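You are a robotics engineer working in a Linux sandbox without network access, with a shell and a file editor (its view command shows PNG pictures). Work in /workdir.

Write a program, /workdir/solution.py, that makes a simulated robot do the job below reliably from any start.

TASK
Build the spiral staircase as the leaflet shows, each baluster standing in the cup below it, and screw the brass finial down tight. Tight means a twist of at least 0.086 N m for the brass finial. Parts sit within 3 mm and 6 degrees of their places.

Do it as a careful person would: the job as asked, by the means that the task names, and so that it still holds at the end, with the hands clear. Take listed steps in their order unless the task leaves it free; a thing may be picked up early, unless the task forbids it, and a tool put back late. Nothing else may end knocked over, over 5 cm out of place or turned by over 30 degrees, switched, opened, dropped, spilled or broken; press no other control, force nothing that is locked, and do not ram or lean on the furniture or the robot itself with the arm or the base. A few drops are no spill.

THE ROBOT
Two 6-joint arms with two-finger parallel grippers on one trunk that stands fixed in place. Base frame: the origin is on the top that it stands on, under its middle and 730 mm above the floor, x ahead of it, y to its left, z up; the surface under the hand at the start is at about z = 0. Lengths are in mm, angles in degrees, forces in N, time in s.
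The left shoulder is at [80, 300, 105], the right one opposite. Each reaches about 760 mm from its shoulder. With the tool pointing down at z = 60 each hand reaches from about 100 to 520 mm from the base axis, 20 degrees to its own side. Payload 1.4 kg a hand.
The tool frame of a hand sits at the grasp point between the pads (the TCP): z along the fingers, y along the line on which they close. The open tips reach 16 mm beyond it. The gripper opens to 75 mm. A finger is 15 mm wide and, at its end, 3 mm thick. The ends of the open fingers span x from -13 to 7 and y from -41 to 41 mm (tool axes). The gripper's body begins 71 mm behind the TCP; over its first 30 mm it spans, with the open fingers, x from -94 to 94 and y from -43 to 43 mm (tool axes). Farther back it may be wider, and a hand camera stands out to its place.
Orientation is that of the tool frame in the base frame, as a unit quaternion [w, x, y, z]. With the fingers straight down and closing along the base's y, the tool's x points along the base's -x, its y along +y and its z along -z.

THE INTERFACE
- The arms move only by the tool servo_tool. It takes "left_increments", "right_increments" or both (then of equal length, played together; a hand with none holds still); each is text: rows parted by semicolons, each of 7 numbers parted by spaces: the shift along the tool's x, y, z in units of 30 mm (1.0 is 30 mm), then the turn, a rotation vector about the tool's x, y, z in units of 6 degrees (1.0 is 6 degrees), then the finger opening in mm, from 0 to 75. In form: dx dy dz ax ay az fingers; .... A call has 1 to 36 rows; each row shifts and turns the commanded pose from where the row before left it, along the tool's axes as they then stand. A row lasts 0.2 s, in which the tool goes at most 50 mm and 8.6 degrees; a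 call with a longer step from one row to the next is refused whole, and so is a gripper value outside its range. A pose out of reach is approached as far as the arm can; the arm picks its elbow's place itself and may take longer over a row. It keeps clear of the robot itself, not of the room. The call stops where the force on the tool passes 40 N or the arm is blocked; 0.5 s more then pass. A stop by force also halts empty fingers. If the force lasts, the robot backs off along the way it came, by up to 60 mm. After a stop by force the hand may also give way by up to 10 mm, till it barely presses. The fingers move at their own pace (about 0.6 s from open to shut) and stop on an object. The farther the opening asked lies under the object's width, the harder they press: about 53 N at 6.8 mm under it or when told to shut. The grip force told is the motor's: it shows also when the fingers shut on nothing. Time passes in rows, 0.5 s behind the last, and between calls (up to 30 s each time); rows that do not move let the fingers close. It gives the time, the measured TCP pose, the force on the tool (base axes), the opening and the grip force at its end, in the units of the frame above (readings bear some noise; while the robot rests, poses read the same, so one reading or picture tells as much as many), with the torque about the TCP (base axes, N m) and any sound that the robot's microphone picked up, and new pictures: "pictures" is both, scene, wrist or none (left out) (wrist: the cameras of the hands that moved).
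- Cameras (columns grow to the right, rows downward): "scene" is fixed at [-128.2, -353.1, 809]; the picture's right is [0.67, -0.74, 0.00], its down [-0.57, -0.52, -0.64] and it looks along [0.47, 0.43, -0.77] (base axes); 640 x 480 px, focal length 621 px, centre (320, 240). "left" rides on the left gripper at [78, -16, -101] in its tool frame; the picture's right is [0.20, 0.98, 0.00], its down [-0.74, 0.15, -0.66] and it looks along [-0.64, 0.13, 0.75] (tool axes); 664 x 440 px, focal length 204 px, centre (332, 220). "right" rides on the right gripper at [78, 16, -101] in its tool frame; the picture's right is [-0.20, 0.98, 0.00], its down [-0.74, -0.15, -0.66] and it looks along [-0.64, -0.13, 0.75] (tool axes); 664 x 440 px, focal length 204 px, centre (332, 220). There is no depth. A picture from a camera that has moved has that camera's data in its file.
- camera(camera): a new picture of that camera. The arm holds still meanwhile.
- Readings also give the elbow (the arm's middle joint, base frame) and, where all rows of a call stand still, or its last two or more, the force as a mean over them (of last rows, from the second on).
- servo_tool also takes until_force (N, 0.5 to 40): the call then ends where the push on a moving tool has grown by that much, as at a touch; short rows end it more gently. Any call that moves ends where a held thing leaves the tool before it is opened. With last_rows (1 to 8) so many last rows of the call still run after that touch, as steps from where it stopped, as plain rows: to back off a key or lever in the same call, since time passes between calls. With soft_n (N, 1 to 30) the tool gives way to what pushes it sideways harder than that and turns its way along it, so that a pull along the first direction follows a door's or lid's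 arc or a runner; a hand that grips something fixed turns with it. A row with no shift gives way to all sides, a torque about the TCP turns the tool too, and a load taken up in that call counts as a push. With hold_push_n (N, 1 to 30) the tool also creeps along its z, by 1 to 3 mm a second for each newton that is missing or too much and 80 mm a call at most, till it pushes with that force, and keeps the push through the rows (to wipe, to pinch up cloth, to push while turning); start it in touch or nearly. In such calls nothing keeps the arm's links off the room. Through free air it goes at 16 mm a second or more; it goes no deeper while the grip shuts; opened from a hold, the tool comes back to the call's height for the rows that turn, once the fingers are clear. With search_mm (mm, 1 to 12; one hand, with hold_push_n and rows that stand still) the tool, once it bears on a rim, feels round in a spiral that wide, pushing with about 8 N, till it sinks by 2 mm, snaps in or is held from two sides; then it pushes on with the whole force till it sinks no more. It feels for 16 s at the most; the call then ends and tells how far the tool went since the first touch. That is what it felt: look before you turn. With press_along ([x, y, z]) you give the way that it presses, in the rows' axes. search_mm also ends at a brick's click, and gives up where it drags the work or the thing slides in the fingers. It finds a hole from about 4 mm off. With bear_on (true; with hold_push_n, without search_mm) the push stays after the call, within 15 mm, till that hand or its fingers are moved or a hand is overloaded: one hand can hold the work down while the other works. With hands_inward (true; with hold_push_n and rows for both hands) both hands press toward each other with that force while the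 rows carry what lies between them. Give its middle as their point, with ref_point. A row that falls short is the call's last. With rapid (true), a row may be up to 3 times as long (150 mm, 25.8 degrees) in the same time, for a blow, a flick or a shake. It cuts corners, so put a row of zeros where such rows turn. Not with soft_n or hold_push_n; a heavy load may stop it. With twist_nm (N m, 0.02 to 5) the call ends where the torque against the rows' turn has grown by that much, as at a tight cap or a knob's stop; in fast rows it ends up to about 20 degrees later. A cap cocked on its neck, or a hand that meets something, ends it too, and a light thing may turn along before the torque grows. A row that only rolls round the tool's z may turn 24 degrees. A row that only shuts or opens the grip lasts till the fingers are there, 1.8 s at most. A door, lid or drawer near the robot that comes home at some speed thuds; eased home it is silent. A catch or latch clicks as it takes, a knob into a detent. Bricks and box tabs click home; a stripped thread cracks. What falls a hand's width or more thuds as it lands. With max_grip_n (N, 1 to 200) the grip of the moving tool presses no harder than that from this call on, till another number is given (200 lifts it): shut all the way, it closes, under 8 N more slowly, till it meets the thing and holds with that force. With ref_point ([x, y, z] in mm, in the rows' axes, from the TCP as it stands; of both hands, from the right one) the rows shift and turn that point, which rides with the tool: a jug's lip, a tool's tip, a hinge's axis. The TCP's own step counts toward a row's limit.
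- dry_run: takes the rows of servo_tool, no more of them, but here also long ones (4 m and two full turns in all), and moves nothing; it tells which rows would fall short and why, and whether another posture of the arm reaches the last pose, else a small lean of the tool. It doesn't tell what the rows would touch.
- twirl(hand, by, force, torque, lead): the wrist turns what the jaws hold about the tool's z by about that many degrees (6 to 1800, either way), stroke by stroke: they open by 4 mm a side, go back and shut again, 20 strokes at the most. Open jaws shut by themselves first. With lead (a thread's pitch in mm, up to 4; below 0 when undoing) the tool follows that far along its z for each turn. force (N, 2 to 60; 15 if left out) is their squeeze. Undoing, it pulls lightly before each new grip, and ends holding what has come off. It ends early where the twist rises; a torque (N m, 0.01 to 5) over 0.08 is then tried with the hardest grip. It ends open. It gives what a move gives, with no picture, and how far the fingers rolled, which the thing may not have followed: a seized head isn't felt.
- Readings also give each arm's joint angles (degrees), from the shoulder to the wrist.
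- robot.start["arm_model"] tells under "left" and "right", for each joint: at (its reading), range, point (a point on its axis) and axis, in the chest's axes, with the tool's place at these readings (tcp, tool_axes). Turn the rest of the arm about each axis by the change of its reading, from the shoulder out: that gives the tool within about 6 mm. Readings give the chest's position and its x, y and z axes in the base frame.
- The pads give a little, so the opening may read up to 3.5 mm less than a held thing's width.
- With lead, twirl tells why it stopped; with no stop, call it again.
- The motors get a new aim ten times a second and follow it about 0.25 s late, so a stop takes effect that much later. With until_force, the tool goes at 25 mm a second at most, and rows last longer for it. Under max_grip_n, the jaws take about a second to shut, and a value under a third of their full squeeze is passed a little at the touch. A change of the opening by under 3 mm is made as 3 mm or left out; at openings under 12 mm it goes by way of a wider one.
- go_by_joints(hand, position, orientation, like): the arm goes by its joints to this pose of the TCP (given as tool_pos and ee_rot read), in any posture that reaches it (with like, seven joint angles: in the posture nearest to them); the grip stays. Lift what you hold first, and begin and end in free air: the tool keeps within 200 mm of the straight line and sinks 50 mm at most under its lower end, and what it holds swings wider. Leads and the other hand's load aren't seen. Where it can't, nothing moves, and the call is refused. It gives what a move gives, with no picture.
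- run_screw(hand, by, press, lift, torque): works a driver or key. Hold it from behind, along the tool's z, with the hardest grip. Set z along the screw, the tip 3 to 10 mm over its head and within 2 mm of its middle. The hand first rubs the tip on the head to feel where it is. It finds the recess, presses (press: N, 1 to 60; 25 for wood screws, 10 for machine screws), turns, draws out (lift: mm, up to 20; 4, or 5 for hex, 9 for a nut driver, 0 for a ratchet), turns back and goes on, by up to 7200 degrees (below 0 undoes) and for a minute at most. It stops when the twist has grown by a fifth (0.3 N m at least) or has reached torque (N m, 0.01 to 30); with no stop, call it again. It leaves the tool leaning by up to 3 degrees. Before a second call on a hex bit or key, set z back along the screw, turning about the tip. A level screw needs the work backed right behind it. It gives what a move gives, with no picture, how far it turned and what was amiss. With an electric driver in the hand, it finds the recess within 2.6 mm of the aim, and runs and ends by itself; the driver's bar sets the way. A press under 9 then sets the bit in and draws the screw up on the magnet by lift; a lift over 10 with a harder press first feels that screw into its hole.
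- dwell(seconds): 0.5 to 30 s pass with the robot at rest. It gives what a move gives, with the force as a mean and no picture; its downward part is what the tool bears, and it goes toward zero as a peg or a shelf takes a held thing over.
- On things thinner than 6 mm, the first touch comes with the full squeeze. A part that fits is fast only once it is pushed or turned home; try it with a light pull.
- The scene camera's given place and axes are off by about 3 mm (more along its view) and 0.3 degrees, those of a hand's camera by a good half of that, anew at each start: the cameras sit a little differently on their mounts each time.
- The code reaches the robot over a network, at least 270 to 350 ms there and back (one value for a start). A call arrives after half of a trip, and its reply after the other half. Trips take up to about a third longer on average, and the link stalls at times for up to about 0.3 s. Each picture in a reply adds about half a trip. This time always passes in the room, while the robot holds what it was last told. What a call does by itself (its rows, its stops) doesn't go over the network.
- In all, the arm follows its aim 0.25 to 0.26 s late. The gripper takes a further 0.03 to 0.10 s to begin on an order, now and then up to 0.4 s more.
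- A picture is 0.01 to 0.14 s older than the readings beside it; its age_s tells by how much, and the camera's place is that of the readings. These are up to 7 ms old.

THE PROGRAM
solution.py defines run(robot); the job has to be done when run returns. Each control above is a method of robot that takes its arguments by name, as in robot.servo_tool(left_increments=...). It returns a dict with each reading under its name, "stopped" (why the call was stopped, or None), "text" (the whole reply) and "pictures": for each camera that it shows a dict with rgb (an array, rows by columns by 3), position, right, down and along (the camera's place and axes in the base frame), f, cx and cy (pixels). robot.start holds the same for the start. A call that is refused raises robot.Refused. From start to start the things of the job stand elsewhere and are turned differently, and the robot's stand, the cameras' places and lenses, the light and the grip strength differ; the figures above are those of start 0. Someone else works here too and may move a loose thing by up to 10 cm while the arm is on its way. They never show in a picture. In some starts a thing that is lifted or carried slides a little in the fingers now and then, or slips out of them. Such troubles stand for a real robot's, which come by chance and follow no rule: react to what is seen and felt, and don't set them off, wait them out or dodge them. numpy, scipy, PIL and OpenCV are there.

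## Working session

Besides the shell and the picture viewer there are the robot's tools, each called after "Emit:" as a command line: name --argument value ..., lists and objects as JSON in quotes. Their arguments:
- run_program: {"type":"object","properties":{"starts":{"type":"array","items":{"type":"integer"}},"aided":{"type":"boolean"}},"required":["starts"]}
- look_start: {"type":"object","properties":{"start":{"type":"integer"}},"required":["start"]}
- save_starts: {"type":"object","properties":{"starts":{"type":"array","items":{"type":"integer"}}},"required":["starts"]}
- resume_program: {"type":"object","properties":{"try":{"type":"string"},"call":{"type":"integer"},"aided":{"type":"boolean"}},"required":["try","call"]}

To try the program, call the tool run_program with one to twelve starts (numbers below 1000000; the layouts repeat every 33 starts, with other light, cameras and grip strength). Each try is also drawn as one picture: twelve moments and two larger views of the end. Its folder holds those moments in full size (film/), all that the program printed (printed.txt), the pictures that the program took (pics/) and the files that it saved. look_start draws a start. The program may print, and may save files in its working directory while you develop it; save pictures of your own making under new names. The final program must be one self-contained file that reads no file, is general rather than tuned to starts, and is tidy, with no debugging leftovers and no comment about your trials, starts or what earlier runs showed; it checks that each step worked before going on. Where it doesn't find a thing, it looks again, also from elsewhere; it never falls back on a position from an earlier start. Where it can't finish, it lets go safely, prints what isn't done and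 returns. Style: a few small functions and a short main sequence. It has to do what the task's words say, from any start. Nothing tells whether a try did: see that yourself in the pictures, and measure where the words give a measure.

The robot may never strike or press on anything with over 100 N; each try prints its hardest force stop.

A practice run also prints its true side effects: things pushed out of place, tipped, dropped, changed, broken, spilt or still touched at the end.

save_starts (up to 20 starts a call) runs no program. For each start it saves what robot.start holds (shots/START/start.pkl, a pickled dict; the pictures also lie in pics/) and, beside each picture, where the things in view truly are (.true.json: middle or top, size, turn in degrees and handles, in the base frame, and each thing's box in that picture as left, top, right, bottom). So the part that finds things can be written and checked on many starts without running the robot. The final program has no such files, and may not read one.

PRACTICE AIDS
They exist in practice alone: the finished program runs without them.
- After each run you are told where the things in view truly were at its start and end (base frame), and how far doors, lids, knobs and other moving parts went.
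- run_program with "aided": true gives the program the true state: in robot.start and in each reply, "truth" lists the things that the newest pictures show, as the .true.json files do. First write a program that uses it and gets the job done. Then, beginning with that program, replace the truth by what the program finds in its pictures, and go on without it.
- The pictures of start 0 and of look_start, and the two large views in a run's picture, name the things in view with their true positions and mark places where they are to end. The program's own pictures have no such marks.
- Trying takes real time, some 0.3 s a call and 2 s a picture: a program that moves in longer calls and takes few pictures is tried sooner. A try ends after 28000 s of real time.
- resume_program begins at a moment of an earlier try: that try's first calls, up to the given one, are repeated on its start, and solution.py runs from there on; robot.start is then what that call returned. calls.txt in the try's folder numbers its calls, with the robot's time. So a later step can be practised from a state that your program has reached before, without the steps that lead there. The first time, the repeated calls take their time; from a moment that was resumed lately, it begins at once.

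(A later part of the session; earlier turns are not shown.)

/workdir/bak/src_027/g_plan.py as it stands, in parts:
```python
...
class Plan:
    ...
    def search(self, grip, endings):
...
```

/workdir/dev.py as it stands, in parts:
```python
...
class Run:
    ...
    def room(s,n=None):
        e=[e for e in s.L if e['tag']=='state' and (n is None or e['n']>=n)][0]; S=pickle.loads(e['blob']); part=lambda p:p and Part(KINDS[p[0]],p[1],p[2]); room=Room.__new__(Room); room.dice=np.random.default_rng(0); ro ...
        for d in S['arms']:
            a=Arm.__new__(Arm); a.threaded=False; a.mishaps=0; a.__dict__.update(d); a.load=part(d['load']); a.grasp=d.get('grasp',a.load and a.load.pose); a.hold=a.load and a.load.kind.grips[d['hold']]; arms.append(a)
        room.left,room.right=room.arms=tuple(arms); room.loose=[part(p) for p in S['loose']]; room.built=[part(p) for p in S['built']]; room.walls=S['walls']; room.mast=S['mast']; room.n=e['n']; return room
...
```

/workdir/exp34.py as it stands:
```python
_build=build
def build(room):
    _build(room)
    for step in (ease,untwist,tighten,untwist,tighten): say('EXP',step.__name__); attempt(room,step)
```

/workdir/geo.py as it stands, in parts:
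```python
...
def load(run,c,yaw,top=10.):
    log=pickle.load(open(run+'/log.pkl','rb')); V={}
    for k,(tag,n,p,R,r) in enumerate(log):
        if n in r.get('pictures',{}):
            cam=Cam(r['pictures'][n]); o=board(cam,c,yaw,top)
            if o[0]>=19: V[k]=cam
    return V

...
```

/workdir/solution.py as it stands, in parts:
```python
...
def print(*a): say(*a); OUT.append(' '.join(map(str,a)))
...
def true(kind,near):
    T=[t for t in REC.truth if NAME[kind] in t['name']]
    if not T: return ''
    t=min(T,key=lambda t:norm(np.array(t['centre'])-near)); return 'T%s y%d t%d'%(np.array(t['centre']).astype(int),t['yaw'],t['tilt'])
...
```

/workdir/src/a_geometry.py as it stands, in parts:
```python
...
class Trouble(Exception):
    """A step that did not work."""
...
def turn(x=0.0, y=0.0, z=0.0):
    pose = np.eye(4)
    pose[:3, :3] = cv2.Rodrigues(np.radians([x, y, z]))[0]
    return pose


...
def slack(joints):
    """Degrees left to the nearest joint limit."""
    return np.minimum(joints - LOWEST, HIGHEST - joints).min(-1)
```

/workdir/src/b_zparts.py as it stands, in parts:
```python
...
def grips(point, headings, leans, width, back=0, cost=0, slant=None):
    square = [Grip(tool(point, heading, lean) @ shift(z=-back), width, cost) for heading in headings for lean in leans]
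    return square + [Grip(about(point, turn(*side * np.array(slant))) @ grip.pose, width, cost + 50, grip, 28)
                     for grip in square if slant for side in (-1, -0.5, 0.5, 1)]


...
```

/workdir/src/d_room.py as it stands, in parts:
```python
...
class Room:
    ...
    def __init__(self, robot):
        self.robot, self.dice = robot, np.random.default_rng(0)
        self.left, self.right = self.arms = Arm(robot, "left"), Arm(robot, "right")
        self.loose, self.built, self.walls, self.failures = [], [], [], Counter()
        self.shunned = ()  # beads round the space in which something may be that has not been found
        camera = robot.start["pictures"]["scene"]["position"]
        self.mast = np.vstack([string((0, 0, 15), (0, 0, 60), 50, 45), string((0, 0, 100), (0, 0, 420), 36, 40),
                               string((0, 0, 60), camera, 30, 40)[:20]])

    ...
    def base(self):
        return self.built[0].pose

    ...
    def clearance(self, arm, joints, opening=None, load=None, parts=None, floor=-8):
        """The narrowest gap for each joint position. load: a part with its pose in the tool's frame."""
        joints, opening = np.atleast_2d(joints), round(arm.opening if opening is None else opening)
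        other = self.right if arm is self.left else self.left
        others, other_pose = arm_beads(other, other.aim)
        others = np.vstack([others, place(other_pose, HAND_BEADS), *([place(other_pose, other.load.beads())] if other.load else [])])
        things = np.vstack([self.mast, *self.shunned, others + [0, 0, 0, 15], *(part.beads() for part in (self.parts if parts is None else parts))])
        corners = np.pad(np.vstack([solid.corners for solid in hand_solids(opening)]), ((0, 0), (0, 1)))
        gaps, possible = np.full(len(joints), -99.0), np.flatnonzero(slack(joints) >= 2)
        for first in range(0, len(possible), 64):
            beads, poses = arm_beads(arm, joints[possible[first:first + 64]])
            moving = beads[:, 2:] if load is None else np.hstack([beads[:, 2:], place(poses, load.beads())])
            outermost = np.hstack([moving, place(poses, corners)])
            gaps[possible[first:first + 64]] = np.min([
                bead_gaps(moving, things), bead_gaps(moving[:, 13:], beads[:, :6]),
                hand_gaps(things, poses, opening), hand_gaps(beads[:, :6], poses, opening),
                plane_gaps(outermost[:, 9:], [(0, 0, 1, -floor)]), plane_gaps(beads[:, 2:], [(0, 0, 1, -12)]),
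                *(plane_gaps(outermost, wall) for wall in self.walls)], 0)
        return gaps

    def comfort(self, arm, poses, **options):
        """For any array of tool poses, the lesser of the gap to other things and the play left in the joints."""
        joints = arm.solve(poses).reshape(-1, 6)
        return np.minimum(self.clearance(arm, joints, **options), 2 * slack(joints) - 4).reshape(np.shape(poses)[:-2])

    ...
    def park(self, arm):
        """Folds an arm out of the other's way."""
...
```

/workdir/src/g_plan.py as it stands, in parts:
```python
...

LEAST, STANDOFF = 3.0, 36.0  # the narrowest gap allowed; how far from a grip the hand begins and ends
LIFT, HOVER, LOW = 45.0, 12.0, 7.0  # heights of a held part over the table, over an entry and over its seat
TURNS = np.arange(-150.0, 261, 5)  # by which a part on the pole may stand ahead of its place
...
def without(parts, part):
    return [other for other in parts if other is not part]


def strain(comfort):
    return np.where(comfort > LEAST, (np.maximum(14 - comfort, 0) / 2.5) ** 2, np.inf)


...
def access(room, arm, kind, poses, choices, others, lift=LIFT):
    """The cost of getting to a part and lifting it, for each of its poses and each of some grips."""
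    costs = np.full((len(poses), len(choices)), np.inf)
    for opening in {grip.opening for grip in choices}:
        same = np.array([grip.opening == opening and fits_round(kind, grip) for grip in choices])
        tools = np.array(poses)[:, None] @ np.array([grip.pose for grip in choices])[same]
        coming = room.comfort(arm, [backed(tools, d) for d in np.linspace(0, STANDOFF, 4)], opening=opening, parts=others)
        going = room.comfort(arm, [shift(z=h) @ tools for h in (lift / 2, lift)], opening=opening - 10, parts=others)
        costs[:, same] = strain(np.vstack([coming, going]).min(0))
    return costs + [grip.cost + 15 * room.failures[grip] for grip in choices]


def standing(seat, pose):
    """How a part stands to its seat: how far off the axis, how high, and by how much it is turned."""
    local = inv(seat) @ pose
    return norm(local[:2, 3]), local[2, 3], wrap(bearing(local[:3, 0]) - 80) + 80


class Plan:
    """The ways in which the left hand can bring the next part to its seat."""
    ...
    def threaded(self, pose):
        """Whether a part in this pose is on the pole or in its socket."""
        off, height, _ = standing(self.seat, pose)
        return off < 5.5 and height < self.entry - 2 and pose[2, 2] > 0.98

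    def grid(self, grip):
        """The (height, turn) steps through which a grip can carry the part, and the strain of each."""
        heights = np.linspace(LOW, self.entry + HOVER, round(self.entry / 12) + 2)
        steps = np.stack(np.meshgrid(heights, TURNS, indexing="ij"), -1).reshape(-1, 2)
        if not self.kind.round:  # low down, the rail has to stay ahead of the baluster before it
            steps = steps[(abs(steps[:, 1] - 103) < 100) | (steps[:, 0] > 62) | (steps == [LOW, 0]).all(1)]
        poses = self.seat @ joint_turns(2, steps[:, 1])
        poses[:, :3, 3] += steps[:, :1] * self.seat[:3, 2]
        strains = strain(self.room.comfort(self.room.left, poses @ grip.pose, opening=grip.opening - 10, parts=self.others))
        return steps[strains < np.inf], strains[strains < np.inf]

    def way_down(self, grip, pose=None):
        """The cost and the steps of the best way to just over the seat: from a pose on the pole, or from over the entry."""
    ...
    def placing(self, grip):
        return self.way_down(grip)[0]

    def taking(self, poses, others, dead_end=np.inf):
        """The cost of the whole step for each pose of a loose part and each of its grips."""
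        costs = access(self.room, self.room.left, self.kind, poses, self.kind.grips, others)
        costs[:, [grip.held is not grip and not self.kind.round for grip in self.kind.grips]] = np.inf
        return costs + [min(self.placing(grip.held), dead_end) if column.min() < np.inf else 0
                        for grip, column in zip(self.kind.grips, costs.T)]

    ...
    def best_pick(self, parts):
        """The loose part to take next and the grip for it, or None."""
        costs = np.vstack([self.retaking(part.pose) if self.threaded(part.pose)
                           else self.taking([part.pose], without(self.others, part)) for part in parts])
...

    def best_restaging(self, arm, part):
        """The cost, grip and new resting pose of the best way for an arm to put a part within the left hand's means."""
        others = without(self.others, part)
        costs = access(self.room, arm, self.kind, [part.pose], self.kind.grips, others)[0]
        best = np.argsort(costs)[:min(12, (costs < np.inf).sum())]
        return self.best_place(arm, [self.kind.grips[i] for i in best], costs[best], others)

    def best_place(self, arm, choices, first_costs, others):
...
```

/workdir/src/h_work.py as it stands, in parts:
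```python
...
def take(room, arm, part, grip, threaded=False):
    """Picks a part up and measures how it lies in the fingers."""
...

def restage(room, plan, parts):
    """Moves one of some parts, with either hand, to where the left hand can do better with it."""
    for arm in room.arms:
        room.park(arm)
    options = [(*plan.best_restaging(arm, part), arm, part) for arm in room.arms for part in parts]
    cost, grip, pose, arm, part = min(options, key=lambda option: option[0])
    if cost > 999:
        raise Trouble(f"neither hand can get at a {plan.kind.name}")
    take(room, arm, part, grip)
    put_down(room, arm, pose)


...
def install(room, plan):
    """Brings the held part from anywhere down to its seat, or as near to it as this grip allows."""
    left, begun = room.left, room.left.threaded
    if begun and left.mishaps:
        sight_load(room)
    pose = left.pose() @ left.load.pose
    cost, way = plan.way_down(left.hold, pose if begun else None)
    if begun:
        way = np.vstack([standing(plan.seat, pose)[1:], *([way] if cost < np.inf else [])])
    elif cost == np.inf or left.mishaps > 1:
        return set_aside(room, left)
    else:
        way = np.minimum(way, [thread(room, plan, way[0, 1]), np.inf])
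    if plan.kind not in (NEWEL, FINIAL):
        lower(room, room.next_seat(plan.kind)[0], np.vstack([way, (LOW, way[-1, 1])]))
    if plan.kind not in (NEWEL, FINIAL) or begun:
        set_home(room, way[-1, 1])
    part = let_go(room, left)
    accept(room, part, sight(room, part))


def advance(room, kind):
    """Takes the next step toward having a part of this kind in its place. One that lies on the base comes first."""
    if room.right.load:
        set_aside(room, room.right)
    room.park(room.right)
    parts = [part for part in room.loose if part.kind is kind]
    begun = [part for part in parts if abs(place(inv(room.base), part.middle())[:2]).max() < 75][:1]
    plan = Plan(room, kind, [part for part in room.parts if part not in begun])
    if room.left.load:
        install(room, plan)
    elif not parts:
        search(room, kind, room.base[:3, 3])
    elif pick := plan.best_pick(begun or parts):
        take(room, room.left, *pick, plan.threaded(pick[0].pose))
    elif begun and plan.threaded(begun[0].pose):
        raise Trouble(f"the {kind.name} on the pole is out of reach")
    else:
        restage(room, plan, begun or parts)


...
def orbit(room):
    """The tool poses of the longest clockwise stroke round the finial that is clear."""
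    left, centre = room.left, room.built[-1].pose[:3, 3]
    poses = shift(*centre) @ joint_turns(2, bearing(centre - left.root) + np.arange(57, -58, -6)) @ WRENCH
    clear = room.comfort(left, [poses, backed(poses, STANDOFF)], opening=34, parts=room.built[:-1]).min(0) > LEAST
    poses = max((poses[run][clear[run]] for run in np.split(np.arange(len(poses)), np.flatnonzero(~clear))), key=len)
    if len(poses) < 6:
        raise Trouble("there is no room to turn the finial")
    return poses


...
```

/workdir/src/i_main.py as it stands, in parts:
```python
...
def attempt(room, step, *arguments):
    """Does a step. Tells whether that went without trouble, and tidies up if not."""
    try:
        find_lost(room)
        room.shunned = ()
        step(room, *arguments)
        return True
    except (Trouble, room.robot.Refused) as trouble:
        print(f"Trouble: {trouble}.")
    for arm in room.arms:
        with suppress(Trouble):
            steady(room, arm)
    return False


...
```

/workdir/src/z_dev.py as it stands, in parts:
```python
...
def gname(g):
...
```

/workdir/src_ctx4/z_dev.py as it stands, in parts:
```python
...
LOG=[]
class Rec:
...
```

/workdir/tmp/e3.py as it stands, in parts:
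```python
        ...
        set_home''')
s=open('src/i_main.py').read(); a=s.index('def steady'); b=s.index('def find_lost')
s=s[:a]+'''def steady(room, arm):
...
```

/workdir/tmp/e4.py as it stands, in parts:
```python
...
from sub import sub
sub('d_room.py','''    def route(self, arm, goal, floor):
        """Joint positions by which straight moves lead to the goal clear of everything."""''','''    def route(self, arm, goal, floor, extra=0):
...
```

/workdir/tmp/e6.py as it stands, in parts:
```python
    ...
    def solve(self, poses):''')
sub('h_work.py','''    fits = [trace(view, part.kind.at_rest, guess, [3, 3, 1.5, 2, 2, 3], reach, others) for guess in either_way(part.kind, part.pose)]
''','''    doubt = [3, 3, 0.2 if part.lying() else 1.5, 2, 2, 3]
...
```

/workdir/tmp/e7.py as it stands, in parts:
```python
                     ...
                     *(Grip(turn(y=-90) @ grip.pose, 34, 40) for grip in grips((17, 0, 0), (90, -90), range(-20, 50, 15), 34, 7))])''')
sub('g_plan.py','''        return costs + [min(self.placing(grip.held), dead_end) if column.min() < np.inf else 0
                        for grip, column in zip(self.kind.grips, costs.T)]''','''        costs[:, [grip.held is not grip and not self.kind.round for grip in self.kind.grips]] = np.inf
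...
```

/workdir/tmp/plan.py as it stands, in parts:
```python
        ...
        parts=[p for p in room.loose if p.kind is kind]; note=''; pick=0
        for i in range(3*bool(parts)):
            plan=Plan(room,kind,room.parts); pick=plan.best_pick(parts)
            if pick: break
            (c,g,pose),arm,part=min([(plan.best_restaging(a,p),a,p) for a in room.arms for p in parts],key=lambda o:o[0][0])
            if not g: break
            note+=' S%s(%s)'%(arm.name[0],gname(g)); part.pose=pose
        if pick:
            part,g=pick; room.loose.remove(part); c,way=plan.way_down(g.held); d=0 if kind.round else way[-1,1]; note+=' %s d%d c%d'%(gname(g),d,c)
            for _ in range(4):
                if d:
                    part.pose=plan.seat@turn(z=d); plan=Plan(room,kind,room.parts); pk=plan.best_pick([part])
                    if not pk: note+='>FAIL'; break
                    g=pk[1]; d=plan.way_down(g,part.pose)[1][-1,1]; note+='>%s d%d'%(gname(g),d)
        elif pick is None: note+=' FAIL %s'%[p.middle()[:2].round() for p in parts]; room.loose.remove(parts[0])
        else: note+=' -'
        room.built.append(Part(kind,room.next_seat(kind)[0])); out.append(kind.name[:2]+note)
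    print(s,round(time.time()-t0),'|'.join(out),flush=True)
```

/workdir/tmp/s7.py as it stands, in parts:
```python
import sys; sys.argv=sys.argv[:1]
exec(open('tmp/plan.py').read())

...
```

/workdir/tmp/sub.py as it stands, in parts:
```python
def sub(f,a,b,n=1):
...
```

```bash
cd /workdir; cat src/c_arm.py | cut -c1-200; cat src/z_dev.py | cut -c1-220
```

```text
# ---------------------------------------------------------------- arms

FRICTION = np.array([0.45, 0.75, 1.0, 1.1, 0.7, 0.7])  # degrees by which each joint trails its command
SHAKE = FRICTION * [1, 1, -1, 1, 1, 1]


def shaken(path, strength=1.2):
    """A path with a light shake, which keeps the joints from sticking."""
    return [*(joints + strength * (-1) ** (i // 2) * SHAKE for i, joints in enumerate(path)), path[-1]]


class Arm:
    """One arm. Poses are true ones: `bias` corrects the joint readings, `stand` the place of its foot."""

    def __init__(self, robot, name):
        self.robot, self.name, self.side = robot, name, 1 if name == "left" else -1
        self.root = np.array([60, 300 * self.side, 0])
        self.reply, self.opening, self.mishaps = robot.start, 75.0, 0
        self.threaded = False  # whether what it holds is on the pole or in its socket
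        self.load = self.hold = None  # the part in the hand, with its pose in the tool's frame, and the grip on it
        self.grasp = np.eye(4)  # that pose as it was first measured
        self.bias, self.stand, self.droop = np.zeros(6), np.eye(4), np.zeros(6)
        self.aim = self.sent = self.reading()
        self.mount = self.given_mount = inv(self.pose()) @ camera_pose(robot.start["pictures"][name])

    def reading(self):
        return np.delete(self.reply[self.name + "_joint angles"], 2)

    def width(self):
        return self.reply[self.name + "_opening"]

    def holding(self):
        return self.hold is not None and max(2, self.hold.width - 4) < self.width() < self.hold.width + 4

    def frames(self, joints):
        return [self.stand @ frame for frame in links(self.side, joints + self.bias)]

    def pose(self):
        return self.frames(self.reading())[-1]

    def goal(self):
        return self.frames(self.aim)[-1]

    def lag(self):
        """By how much the tool stays above its goal."""
        return (self.pose() - self.goal())[2, 3]

    def tips(self, pose):
        """How high the fingertips are at a tool pose."""
        return place(pose, hand_solids(self.opening)[0].corners)[:, 2].min()

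    def solve(self, poses):
        return inverse(self.side, inv(self.stand) @ poses) - self.bias

    def anchor(self):
        """Ties the robot's commanded pose to the aim kept here."""
        self.sent, self.droop = np.clip(self.aim, LOWEST + 0.5, HIGHEST - 0.5), np.zeros(6)
        pose = forward(self.side, self.sent)
        self.reply = self.robot.go_by_joints(hand=self.name, position=pose[:3, 3].tolist(), orientation=quaternion_of(pose))

    def follow(self, path, **options):
        """Moves through joint positions, one to a row."""
        for first in range(0, len(path), 36):
            part = np.array(path[first:first + 36])
            sent = np.clip(part - self.droop, LOWEST + 0.5, HIGHEST - 0.5)
            poses = forward(self.side, [self.sent, *sent])
            rows = [[*step[:3, 3] / 30, *rotation(step) / 6, self.opening] for step in inv(poses[:-1]) @ poses[1:]]
            text = ";".join(" ".join(f"{value:.6f}" for value in row) for row in rows)
            self.reply = self.robot.servo_tool(**{self.name + "_increments": text}, **options)
            self.aim, self.sent = part[-1], sent[-1]
            if self.reply["stopped"] or any("reach" in key for key in self.reply):
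                self.aim = self.sent = self.reading()
                raise Trouble(f"the {self.name} arm was stopped: {self.reply['stopped'] or 'out of reach'}")
            if self.load and not self.holding():
                raise Trouble(f"the {self.load.kind.name} has slipped from the {self.name} hand")

    def swing(self, start, end, step=35.0):
        """The rows of a straight way in joint space."""
        for count in range(1, 200):
            path = np.linspace(start, end, count + 1)
            poses = forward(self.side, path)
            if all(norm(move[:3, 3]) <= step and norm(rotation(move)) <= 7 for move in inv(poses[:-1]) @ poses[1:]):
                break
        return list(path[1:])

    def rows(self, poses):
        path = self.solve(poses)
        if slack(path).min() < 0:
            raise Trouble(f"the {self.name} arm cannot reach a pose")
        return list(path)

    def line(self, pose, step=10.0, angle=4.0):
        """The rows of a straight way in space."""
        return self.rows(between(self.goal(), pose, step, angle))

    def settle(self, path=(), strength=1.5):
        """Follows the path, then frees the joints from their friction with a fading shake."""
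        end = path[-1] if len(path) else self.aim
        sizes = np.repeat(np.linspace(strength, 0.6, 6) * (-1) ** np.arange(6), 2)
        self.follow([*path, *(end + size * SHAKE for size in sizes), end])

    def tremble(self, path, strength=1.2):
        self.settle(shaken(path, strength), strength)

    def trim(self, tolerance=2.0):
        """Makes up for the sag of the joints, in free air."""
        for _ in range(2):
            if norm((self.pose() - self.goal())[:3, 3]) > tolerance:
                self.droop = np.clip(self.droop + 0.7 * (self.reading() - self.aim), -1.5, 1.5)
                self.settle()

    def reach(self, pose, tolerance=2.0):
        """Goes straight to a pose through free air."""
        self.settle(self.line(pose))
        self.trim(tolerance)

    def grip(self, opening, force=200):
        self.opening = opening
        self.follow([self.aim], max_grip_n=force)

    def look(self):
        view = View(self.robot.camera(camera=self.name)["pictures"][self.name])
        view.arm, view.joints, view.opening = self, self.reading(), round(self.width())
        return self.place_view(view)

    def place_view(self, view):
        pose = self.frames(view.joints)[-1]
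        view.pose, view.hand = pose @ self.mount, [(hand_solids(view.opening), pose)]
        return view


def calibrate(arm, sightings, bases):
    """Corrects an arm's model by its (joints, base in the camera, index into bases) sightings.

    The first pose of the base stays as it is. Gives the others refined, and how badly it all agrees."""
    joints, seen, indices = (np.array(column) for column in zip(*sightings))
    doubt = np.r_[np.repeat([2.5, 1.5, 0.2, 20, 1], [6, 3, 3, 3, 2]), np.tile([30, 30, 2, 1, 1, 10], len(bases) - 1)]

    def apply(x):
        arm.bias, arm.mount = x[:6].copy(), arm.given_mount @ shift(*x[6:9]) @ turn(*x[9:12])
        arm.stand = shift(*x[12:15]) @ about(arm.root, turn(*x[15:17]))
        return np.array([bases[0], *(base @ shift(*by[:3]) @ turn(*by[3:]) for base, by in zip(bases[1:], x[17:].reshape(-1, 6)))])

    def misses(x):
        poses = apply(x)[indices] @ inv(arm.mount @ seen)
        return np.r_[np.ravel(arm.solve(poses) - joints) / 0.15, x / doubt]

    fit = least_squares(misses, 0 * doubt, loss="soft_l1", x_scale=doubt, max_nfev=40)
    return list(apply(fit.x)), fit.cost




# ======== development only
import pickle,time,traceback,base64,builtins
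np.set_printoptions(precision=1,suppress=True,linewidth=200)
LOG=[]; TXT=open('log.txt','w'); KINDS=dict(tread=TREAD,landing=LANDING,sleeve=SLEEVE,newel=NEWEL,finial=FINIAL,base=BASE); NAME={v:k for k,v in KINDS.items()}
class Rec:
    def __init__(s,r): s.r=r; s.start=r.start; s.Refused=r.Refused; s.n=0; s.last=r.start; s.truth=[]
    def __getattr__(s,k):
        def f(**kw):
            out=getattr(s.r,k)(**kw); s.n+=1; s.last=out if 'time_s' in out else s.last
            if out.get('truth'): t=out['truth']; s.truth=[x for x in (t['things'] if isinstance(t,dict) else t) if any(w in x['name'] for w in KINDS)]
            odd={x:out[x] for x in out if not x.startswith(('left_','right_','chest','time','text','stopped','pictures','truth','arm_model','taken','left j','right j')) or 'reach' in x}
            if out.get('stopped') or odd: say('  !!',k,str(out.get('stopped'))[:90],str(odd)[:150])
            return out
        return f
def say(*a): builtins.print('%4d %5.0f'%(REC.n,REC.last.get('time_s',0)),*a,file=TXT,flush=True)
def print(*a): say(*a); OUT.append(' '.join(map(str,a)))
OUT=[]
def gname(g):
    h=g.held; return '~'*(h is not g)+'%s%.0f/%.0f'%('h' if h.width==17.7 else 'e' if h.width==28.4 else 'b' if h.cost else '',bearing(h.pose[:3,1])-90,np.degrees(np.arctan2(-h.pose[2,0],-h.pose[2,2])))
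def brief(x):
    if isinstance(x,Part): return '%s@%s'%(NAME[x.kind],x.pose[:3,3].round())
    if isinstance(x,Grip): return gname(x)
    if isinstance(x,(Arm,Kind)): return x.name
    if isinstance(x,np.ndarray): return str(x[:3,3]) if x.shape==(4,4) else str(x) if x.size<7 else '..'
    if isinstance(x,(tuple,list)): return '('+' '.join(map(brief,x))+')' if len(x)<5 else '..'
    if isinstance(x,(float,np.floating)): return '%.1f'%x
    return '' if isinstance(x,(Room,Plan,View)) else str(x)
def spy(name,before=True,after=None):
    f=globals()[name]
    def g(*a,**k):
        if before: say(name,*map(brief,a))
        r=f(*a,**k)
        if after: after(r,*a)
        return r
    globals()[name]=g
_look=Arm.look
def look(arm):
    v=_look(arm); v.n=(REC.n,arm.name); LOG.append(dict(tag='view',n=v.n,pose=v.pose,hand=v.hand[0][1],op=v.opening,q=v.joints,truth=REC.truth)); return v
Arm.look=look
_settle=Arm.settle
def settle(arm,*a,**k):
    _settle(arm,*a,**k); LOG.append(dict(tag='rest',n=REC.n,arm=arm.name,aim=arm.aim,sent=arm.sent,q=arm.reading(),lag=(arm.pose()-arm.goal())[:3,3],load=bool(arm.load)))
Arm.settle=settle
_follow=Arm.follow; LAGS=[]
def follow(arm,path,**k):
    _follow(arm,path,**k)
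    if len(path)<=5 and len(path)>1: LAGS.append('%.0f'%(arm.pose()-arm.goal())[2,3])
Arm.follow=follow
spy('lower',False,lambda r,room,seat,way:(say('   lags',*LAGS,'way',way[[0,-1]].round().tolist()),LAGS.clear()))
SHARES=[]
def traced(r,view,solids,pose,doubt,reach=0,others=()):
    if hasattr(view,'n'):
        k=next((n for n,x in KINDS.items() if x.solids is solids or x.at_rest is solids),'rod'); SHARES.append('%s%s%.2f'%(view.n[1][0].upper(),k[0],r[1]))
        LOG.append(dict(tag='trace',n=view.n,kind=k,prior=pose,fit=r[0],share=r[1],vpose=view.pose,hand=view.hand[0][1],op=view.opening,len=-solids[0].corners[:,2].min()))
spy('trace',False,traced)
def shares(): s=' '.join(SHARES[-4:]); SHARES.clear(); return s
def lag(arm): return 'lag%s'%(arm.pose()-arm.goal())[:3,3]
def inhand(arm): d=arm.hold.pose@arm.load.pose; return 'hand%s%s w%.1f'%(d[:3,3],rotation(d),arm.width())
def true(kind,near):
    T=[t for t in REC.truth if NAME[kind] in t['name']]
    if not T: return ''
    t=min(T,key=lambda t:norm(np.array(t['centre'])-near)); return 'T%s y%d t%d'%(np.array(t['centre']).astype(int),t['yaw'],t['tilt'])
CEN={TREAD:(29.5,6.4,36.5),LANDING:(29.5,21,36.5),SLEEVE:(0,0,28),NEWEL:(0,0,34),FINIAL:(0,0,17),BASE:(0,0,95)}
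def versus(kind,pose): c=place(pose,CEN[kind]); return '%s %s y%.0f %s'%(NAME[kind],c,bearing(pose[:3,0]),true(kind,c))
for _n in ('put_down','restage','thread','lower','set_home','set_aside','touch_down','search','relocate','tighten','steady','study'): spy(_n)
spy('take',True,lambda r,room,arm,*a:say('   took',inhand(arm),shares()))
spy('refit',False,lambda r,room,arm,part,reach:say('   refit',r,versus(part.kind,part.pose),lag(arm),shares()))
spy('sight_load',False,lambda r,room,*a:say('   sight',(inv(r[0])@room.left.pose()@room.left.load.pose)[:3,3],'a%.1f'%r[1][2],inhand(room.left),lag(room.left),shares(),'base',room.base[:2,3],true(BASE,0)))
spy('accept',False,lambda r,room,part,seat:say('   accept',part not in room.loose,(inv(seat)@part.pose)[:3,3],rotation(inv(seat)@part.pose),versus(part.kind,part.pose),shares()))
spy('find_axis',False,lambda r,room:say('   axis gap %.1f'%r,versus(FINIAL,room.built[-1].pose),true(BASE,0),shares()))
spy('stroke',False,lambda r,arm,poses,*a:say('   stroke',len(poses),r,lag(arm)))
spy('find_parts',False,lambda r,room,*a:say('   found; missing',[k.name for k in set(ORDER) if room.missing(k)>0]))
def surveyed(r,room):
    say('walls',np.array([*(w[0][3] for w in room.walls),room.walls[1][1][3]]),'base',room.base[:3,3],'%.0f'%bearing(room.base[:3,0]))
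    for a in room.arms: say(a.name,a.bias,a.stand[:3,3],rotation(a.stand))
    REC.truth=list({tuple(t['centre']):t for e in LOG if e['tag']=='view' for t in e['truth']}.values())
    for p in room.parts: say('   ',versus(p.kind,p.pose))
spy('survey',False,surveyed)
def freeze(room):
    part=lambda p:p and (NAME[p.kind],p.pose.copy(),p.lost)
    arms=[{**{k:v for k,v in a.__dict__.items() if k not in('robot','reply','load','hold')},'load':part(a.load),'hold':a.load and a.load.kind.grips.index(a.hold)} for a in room.arms]
    return pickle.dumps(dict(arms=arms,loose=[part(p) for p in room.loose],built=[part(p) for p in room.built],walls=room.walls,mast=room.mast,n=REC.n))
def thaw(robot,blob):
    S=pickle.loads(blob); part=lambda p:p and Part(KINDS[p[0]],p[1],p[2]); room=Room.__new__(Room); room.robot=robot; room.dice=np.random.default_rng(0); room.failures=Counter(); room.shunned=(); arms=[]
    for d in S['arms']:
        a=Arm.__new__(Arm); a.mishaps=0; a.threaded=False; a.__dict__.update(d); a.robot=robot; a.reply=robot.start; a.load=part(d['load']); a.grasp=d.get('grasp',a.load and a.load.pose); a.hold=a.load and a.load.kind.gr
    room.left,room.right=room.arms=tuple(arms); room.loose=[part(p) for p in S['loose']]; room.built=[part(p) for p in S['built']]; room.walls=S['walls']; room.mast=S['mast']; robot.n=S['n']; return room
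_attempt=attempt
class Enough(Exception): pass
LIMIT=99; TROUBLES=99
def attempt(room,step,*a):
    LOG.append(dict(tag='state',n=REC.n,blob=freeze(room))); say('STEP',len(room.built),*map(brief,a),'cpu %.0f mem %d'%(time.process_time(),__import__('resource').getrusage(0).ru_maxrss/1e3)); ROOM[:]=[room]
    if len(room.built)>LIMIT or sum(o.startswith('Trouble') for o in OUT)>=TROUBLES: raise Enough
    return _attempt(room,step,*a)
_run=run; ROOM=[]; STATE=None
def run(robot):
    global REC
    t0=time.time(); REC=Rec(robot)
    try:
        if STATE: build(thaw(REC,base64.b64decode(STATE)))
        else: _run(REC)
    except Enough: pass
    except Exception: say(traceback.format_exc()); OUT.append(traceback.format_exc()[-150:])
    builtins.print('built',len(ROOM[0].built)-1 if ROOM else None,'real',round(time.time()-t0),'troubles',sum(o.startswith('Trouble') for o in OUT),OUT[-1:]); pickle.dump(LOG,open('log.pkl','wb'))
def stack(tag):
    T=sorted([t for t in REC.truth if t['centre'][2]>45],key=lambda t:t['centre'][2]); b=[t for t in T if 'base' in t['name']]
    if b: say('   STACK',tag,b[0]['centre'][:2],b[0]['yaw'],*('%s%d:%d/%d'%(t['name'].split()[-1][0],t['centre'][2],wrap(t['yaw']-b[0]['yaw']+75-30*round((t['centre'][2]-50)/17)) if 'stair' in t['name'] else t['yaw'],t['
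for _n in ('find_axis','untwist'): spy(_n,False,lambda r,*a,_n=_n:stack(_n))
```

```bash
cd /workdir; cat tmp/sub.py; cp solution.py /tmp/sol_035.py; python - <<'E'
from PIL import Image
ims=[Image.open(f'shots/{s}/pics/000_scene.png').convert('RGB') for s in (6,9,23,32)]
W=Image.new('RGB',(1280,960))
for i,im in enumerate(ims): W.paste(im,((i%2)*640,(i//2)*480))
W.save('tmp/a.png')
E
python - <<'E'
import json,glob
T={}
for f in glob.glob('/workdir/shots/6/pics/*.true.json'):
    for t in json.load(open(f))['things']: T[t['name'],tuple(t['centre'])]=t
for t in T.values(): print({k:v for k,v in t.items() if k in('name','centre','size','yaw','tilt')})
E
```

```text
def sub(f,a,b,n=1):
    f='/workdir/src/'+f if '/' not in f else f
    s=open(f).read(); assert s.count(a)==n,(f,a,s.count(a)); open(f,'w').write(s.replace(a,b))
{'name': 'tiled stair base', 'centre': [366.0, 136.0, 109.0], 'size': [156.0, 156.0, 218.0], 'yaw': -89.0, 'tilt': 0}
{'name': 'stair tread', 'centre': [134.0, 27.0, 35.0], 'size': [77.0, 65.0, 73.0], 'yaw': 140.0, 'tilt': 17}
{'name': 'stair tread', 'centre': [293.0, -140.0, 40.0], 'size': [77.0, 65.0, 73.0], 'yaw': 115.0, 'tilt': 17}
{'name': 'stair tread', 'centre': [362.0, -32.0, 42.0], 'size': [77.0, 65.0, 73.0], 'yaw': -90.0, 'tilt': 0}
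{'name': 'stair tread', 'centre': [429.0, -126.0, 40.0], 'size': [77.0, 65.0, 73.0], 'yaw': -11.0, 'tilt': 17}
{'name': 'stair tread', 'centre': [454.0, -32.0, 42.0], 'size': [77.0, 65.0, 73.0], 'yaw': -90.0, 'tilt': 0}
{'name': 'stair tread', 'centre': [635.0, -66.0, 35.0], 'size': [77.0, 65.0, 73.0], 'yaw': 119.0, 'tilt': 17}
{'name': 'stair tread', 'centre': [209.0, 182.0, 37.0], 'size': [77.0, 65.0, 73.0], 'yaw': 164.0, 'tilt': 18}
{'name': 'stair landing', 'centre': [369.0, 325.0, 36.0], 'size': [77.0, 94.0, 73.0], 'yaw': 132.0, 'tilt': 11}
{'name': 'brass finial', 'centre': [271.0, -34.0, 14.0], 'size': [18.0, 18.0, 34.0], 'yaw': -43.0, 'tilt': 93}
{'name': 'glazed side panel', 'centre': [433.0, -294.0, 45.0], 'size': [140.0, 4.0, 80.0], 'yaw': -90.0, 'tilt': 0}
{'name': 'glazed side panel', 'centre': [471.0, -294.0, 45.0], 'size': [140.0, 4.0, 80.0], 'yaw': -90.0, 'tilt': 0}
{'name': 'glazed roof panel', 'centre': [352.0, -282.0, 9.0], 'size': [164.0, 62.0, 17.0], 'yaw': -90.0, 'tilt': 0}
{'name': 'glazed roof panel', 'centre': [260.0, -282.0, 9.0], 'size': [164.0, 62.0, 17.0], 'yaw': -90.0, 'tilt': 0}
{'name': 'crested ridge', 'centre': [445.0, -490.0, 21.0], 'size': [168.0, 4.0, 32.0], 'yaw': -90.0, 'tilt': 0}
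{'name': 'cactus house footing', 'centre': [320.0, -490.0, 56.0], 'size': [184.0, 136.0, 112.0], 'yaw': -90.0, 'tilt': 0}
```

View /workdir/tmp/a.png

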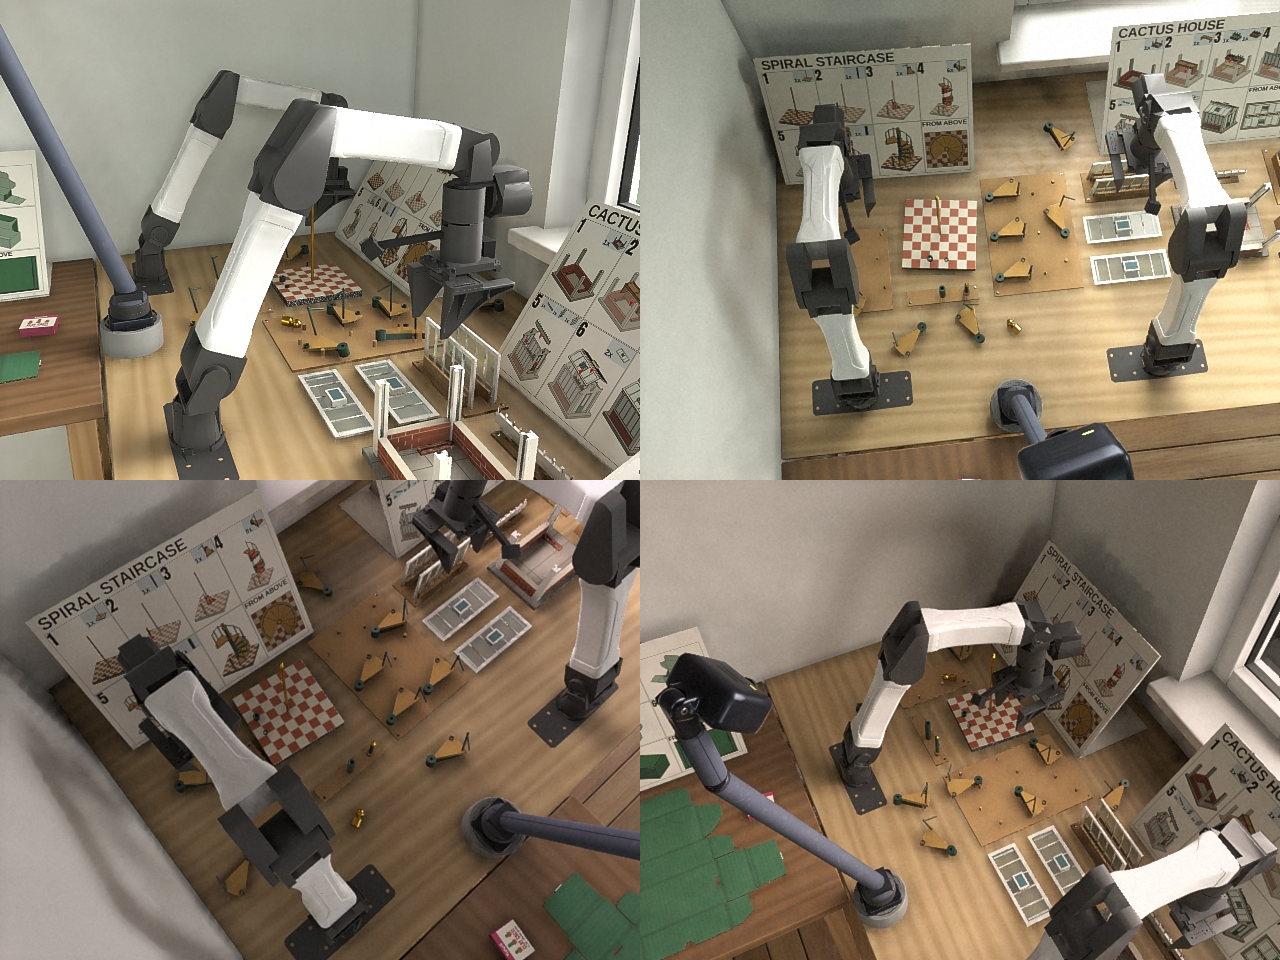

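```bash
cd /workdir; python - <<'E'
exec(open('tmp/sub.py').read())
sub('g_plan.py','''LEAST, STANDOFF = 3.0, 36.0  # the narrowest gap allowed; how far from a grip the hand begins and ends
''','''MARGINS = (3, 1, -1, -3)  # the least comfort allowed; the narrower ones only where nothing else is possible
STANDOFF = 36.0  # how far from a grip the hand begins and ends
''')
sub('g_plan.py','''def strain(comfort):
    return np.where(comfort > LEAST, (np.maximum(14 - comfort, 0) / 2.5) ** 2, np.inf)
''','''def strain(comfort, margin):
    return np.where(comfort > margin, (np.maximum(14 - comfort, 0) / 2.5) ** 2 + 10 * np.maximum(3 - comfort, 0), np.inf)
''')
sub('g_plan.py','strain(np.vstack([coming, going]).min(0))','strain(np.vstack([coming, going]).min(0), room.margin)')
sub('g_plan.py','''        strains = strain(self.room.comfort(self.room.left, poses @ grip.pose, opening=grip.opening - 10, parts=self.others))
''','''        comfort = self.room.comfort(self.room.left, poses @ grip.pose, opening=grip.opening - 10, parts=self.others)
        strains = strain(comfort, self.room.margin)
''')
sub('g_plan.py','''    def best_restaging(self, arm, part):
        """The cost, grip and new resting pose of the best way for an arm to put a part within the left hand's means."""
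        others = without(self.others, part)
        costs = access(self.room, arm, self.kind, [part.pose], self.kind.grips, others)[0]
        best = np.argsort(costs)[:min(12, (costs < np.inf).sum())]
        return self.best_place(arm, [self.kind.grips[i] for i in best], costs[best], others)
''','''    def best_restaging(self, parts):
        """The arm, part, grip and new resting pose of the best way to put a part within the left hand's means, or None."""
        options = []
        for arm, part in product(self.room.arms, parts):
            others = without(self.others, part)
            costs = access(self.room, arm, self.kind, [part.pose], self.kind.grips, others)[0]
            best = np.argsort(costs)[:min(12, (costs < np.inf).sum())]
            options.append((*self.best_place(arm, [self.kind.grips[i] for i in best], costs[best], others), arm, part))
        cost, grip, pose, arm, part = min(options, key=lambda option: option[0])
        return (arm, part, grip, pose) if cost < 1000 else None
''')
sub('g_plan.py','''    def taking(self, poses''','''    def possible(self):
        return any(self.placing(grip) < np.inf for grip in self.grips)

    def taking(self, poses''')
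sub('h_work.py','''def restage(room, plan, parts):
    """Moves one of some parts, with either hand, to where the left hand can do better with it."""
    for arm in room.arms:
        room.park(arm)
    options = [(*plan.best_restaging(arm, part), arm, part) for arm in room.arms for part in parts]
    cost, grip, pose, arm, part = min(options, key=lambda option: option[0])
    if cost > 999:
        raise Trouble(f"neither hand can get at a {plan.kind.name}")
    take(room, arm, part, grip)
''','''def restage(room, arm, part, grip, pose):
    """Moves a part to where the left hand can do better with it."""
    take(room, arm, part, grip)
''')
sub('h_work.py','''    plan = Plan(room, kind, [part for part in room.parts if part not in begun])
    if room.left.load:
        install(room, plan)
    elif not parts:
        search(room, kind, room.base[:3, 3])
    elif pick := plan.best_pick(begun or parts):
        take(room, room.left, *pick, plan.threaded(pick[0].pose))
    elif begun and plan.threaded(begun[0].pose):
        raise Trouble(f"the {kind.name} on the pole is out of reach")
    else:
        restage(room, plan, begun or parts)
''','''    if not (parts or room.left.load):
        return search(room, kind, room.base[:3, 3])
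    for room.margin in MARGINS:
        plan = Plan(room, kind, [part for part in room.parts if part not in begun])
        if room.left.load:
            if plan.placing(room.left.hold) < np.inf or room.left.threaded and plan.possible():
                return install(room, plan)
        elif pick := plan.best_pick(begun or parts):
            return take(room, room.left, *pick, plan.threaded(pick[0].pose))
        elif plan.possible() and not (begun and plan.threaded(begun[0].pose)):
            room.park(room.left)
            if move := plan.best_restaging(begun or parts):
                return restage(room, *move)
    if not room.left.load:
        raise Trouble(f"neither hand can get at the next {kind.name}")
    install(room, plan)
''')
sub('h_work.py','.min(0) > LEAST','.min(0) > MARGINS[0]')
sub('d_room.py','np.flatnonzero(slack(joints) >= 2)','np.flatnonzero(slack(joints) >= 0.5)')
sub('d_room.py','''        self.shunned = ()''','''        self.margin = 3  # the least comfort that plans allow
        self.shunned = ()''')
sub('z_dev.py',"room.shunned=();","room.shunned=(); room.margin=3;")
s=open('tmp/plan.py').read()
a=s.index("        for i in range(3*bool(parts)):"); b=s.index("        if pick:\n")
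s=s[:a]+'''        for i in range(3*bool(parts)):
            pick=move=None
            for room.margin in MARGINS:
                plan=Plan(room,kind,room.parts); pick=plan.best_pick(parts)
                if pick: break
                move=plan.possible() and plan.best_restaging(parts)
                if move: break
            if room.margin<3: note+=' m%d'%room.margin
            if pick or not move: break
            arm,part,g,pose=move; note+=' S%s(%s)'%(arm.name[0],gname(g)); part.pose=pose
'''+s[b:]
s=s.replace("part.pose=plan.seat@turn(z=d); plan=Plan(room,kind,room.parts); pk=plan.best_pick([part])\n","""part.pose=plan.seat@turn(z=d)
                    for room.margin in MARGINS:
                        plan=Plan(room,kind,room.parts); pk=plan.best_pick([part])
                        if pk: break
                    if room.margin<3: note+=' m%d'%room.margin
""")
open('tmp/plan.py','w').write(s)
E
head -20 src/a_geometry.py; head -12 dev.py | cut -c1-200
```

```text
"""Builds the spiral staircase: newel post, seven treads, landing, sleeve and finial."""
from collections import Counter
from contextlib import suppress
from functools import cached_property, lru_cache
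from itertools import chain

import cv2
import numpy as np
from numpy.linalg import inv, norm
from scipy.optimize import least_squares
from scipy.sparse.csgraph import dijkstra
from scipy.spatial import ConvexHull


class Trouble(Exception):
    """A step that did not work."""


# ---------------------------------------------------------------- poses (4 x 4, mm and degrees)

import sys,glob,pickle,json,time
from PIL import Image
for _f in sorted(glob.glob('/workdir/src/[a-y]_*.py')): exec(compile(open(_f).read(),_f,'exec'))
np.set_printoptions(precision=2,suppress=True,linewidth=180)
def truth(s): 
    return json.load(open(f'/workdir/shots/{s}/pics/000_scene.true.json'))['things']
def tile(view,marks,S=400,box=None,label='',pad=1.25,gamma=.7):
    "marks: list of (world points or pixels, colour)"
    U=[(view.project(m) if m.shape[-1]==3 else m,c) for m,c in marks]
    if box is None:
        u=U[0][0]; lo,hi=np.clip(u.min(0),0,None),np.minimum(u.max(0),view.rgb.shape[1::-1]); w=max((hi-lo).max(),10)*pad+6; o=(lo+hi)/2-w/2
    else: o=np.array(box[:2],float); w=box[2]
```

```bash
cd /workdir; python - <<'E'
exec(open('tmp/sub.py').read())
sub('a_geometry.py','from itertools import chain','from itertools import chain, product')
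sub('g_plan.py','''    def possible(self):
''','''    def way_on(self):
        """The same for the part in the hand."""
        left = self.room.left
        return self.way_down(left.hold, left.pose() @ left.load.pose if left.threaded else None)

    def possible(self):
''')
sub('h_work.py','''            if plan.placing(room.left.hold) < np.inf or room.left.threaded and plan.possible():
''','''            if plan.way_on()[0] < np.inf:
''')
sub('h_work.py','''    pose = left.pose() @ left.load.pose
    cost, way = plan.way_down(left.hold, pose if begun else None)
    if begun:
        way = np.vstack([standing(plan.seat, pose)[1:], *([way] if cost < np.inf else [])])
''','''    cost, way = plan.way_on()
    if begun:
        way = np.vstack([standing(plan.seat, left.pose() @ left.load.pose)[1:], *([way] if cost < np.inf else [])])
''')
sub('i_main.py','        room.shunned = ()\n','        room.shunned, room.margin = (), MARGINS[0]\n')
E
export OMP_NUM_THREADS=1; (python tmp/plan.py 24 19 27 6 > tmp/plan_d.txt 2>&1 &) ; (python tmp/plan.py 9 23 32 1 > tmp/plan_e.txt 2>&1 &); ./mk.sh 'LIMIT=99;TROUBLES=4' 029_start26 574; cat exp34.py >> solution.py; python -m py_compile solution.py
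```

```text
1953 solution.py
```

Emit:
resume_program --try "029_start26" --call 574 --aided true

```text
start 26: the program ran to its end; ended at 2511 s after 315 calls; force stops 0; side effects: none; picture: runs/035_start26/film.png
truly, at the start (base frame, mm): tiled stair base middle [304.0, 113.0, 109.0], turned -167.0 degrees; stair tread middle [220.0, -32.0, 42.0], turned -90.0 degrees; stair tread middle [153.0, -132.0, 36.0], turned 105.0 degrees; stair tread middle [102.0, 5.0, 35.0], turned 130.0 degrees; stair tread middle [303.0, -116.0, 42.0], turned -99.0 degrees; stair tread middle [404.0, -32.0, 42.0], turned -90.0 degrees; stair tread middle [424.0, -140.0, 41.0], turned 13.0 degrees; stair tread middle [399.0, 297.0, 35.0], turned -104.0 degrees; stair landing middle [66.0, 143.0, 33.0], turned 88.0 degrees; pole sleeve middle [192.0, 120.0, 33.0], turned -90.0 degrees; newel post middle [192.0, 70.0, 39.0], turned -90.0 degrees; brass finial middle [221.0, 364.0, 9.0], turned 67.0 degrees; glazed side panel middle [383.0, -294.0, 45.0], turned -90.0 degrees; glazed side panel middle [421.0, -294.0, 45.0], turned -90.0 degrees; glazed roof panel middle [302.0, -282.0, 9.0], turned -90.0 degrees; staircase leaflet middle [570.0, 193.0, 133.0], turned -91.0 degrees
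truly, at the end (base frame, mm): tiled stair base middle [304.0, 113.0, 109.0], turned -167.0 degrees; stair tread middle [309.0, 84.0, 135.0], turned -93.0 degrees; stair tread middle [324.0, 90.0, 152.0], turned -62.0 degrees; stair tread middle [294.0, 85.0, 118.0], turned -123.0 degrees; stair landing middle [340.0, 116.0, 169.0], turned -32.0 degrees; pole sleeve middle [304.0, 113.0, 178.0], turned -104.0 degrees; newel post middle [309.0, 174.0, 48.0], turned -79.0 degrees; brass finial middle [304.0, 113.0, 223.0], turned 5.0 degrees; glazed roof panel middle [210.0, -282.0, 9.0], turned -90.0 degrees; cactus house footing middle [270.0, -490.0, 56.0], turned -90.0 degrees; glazed roof panel middle [302.0, -282.0, 9.0], turned -90.0 degrees; glazed side panel middle [383.0, -294.0, 45.0], turned -90.0 degrees; glazed side panel middle [421.0, -294.0, 45.0], turned -90.0 degrees; crested ridge middle [395.0, -490.0, 21.0], turned -90.0 degrees; staircase leaflet middle [570.0, 193.0, 133.0], turned -91.0 degrees; blue cactus planter middle [193.0, -631.0, 17.0], turned -87.0 degrees
built 11 real 1409 troubles 1 ['Trouble: the finial lies the other way round.']
```

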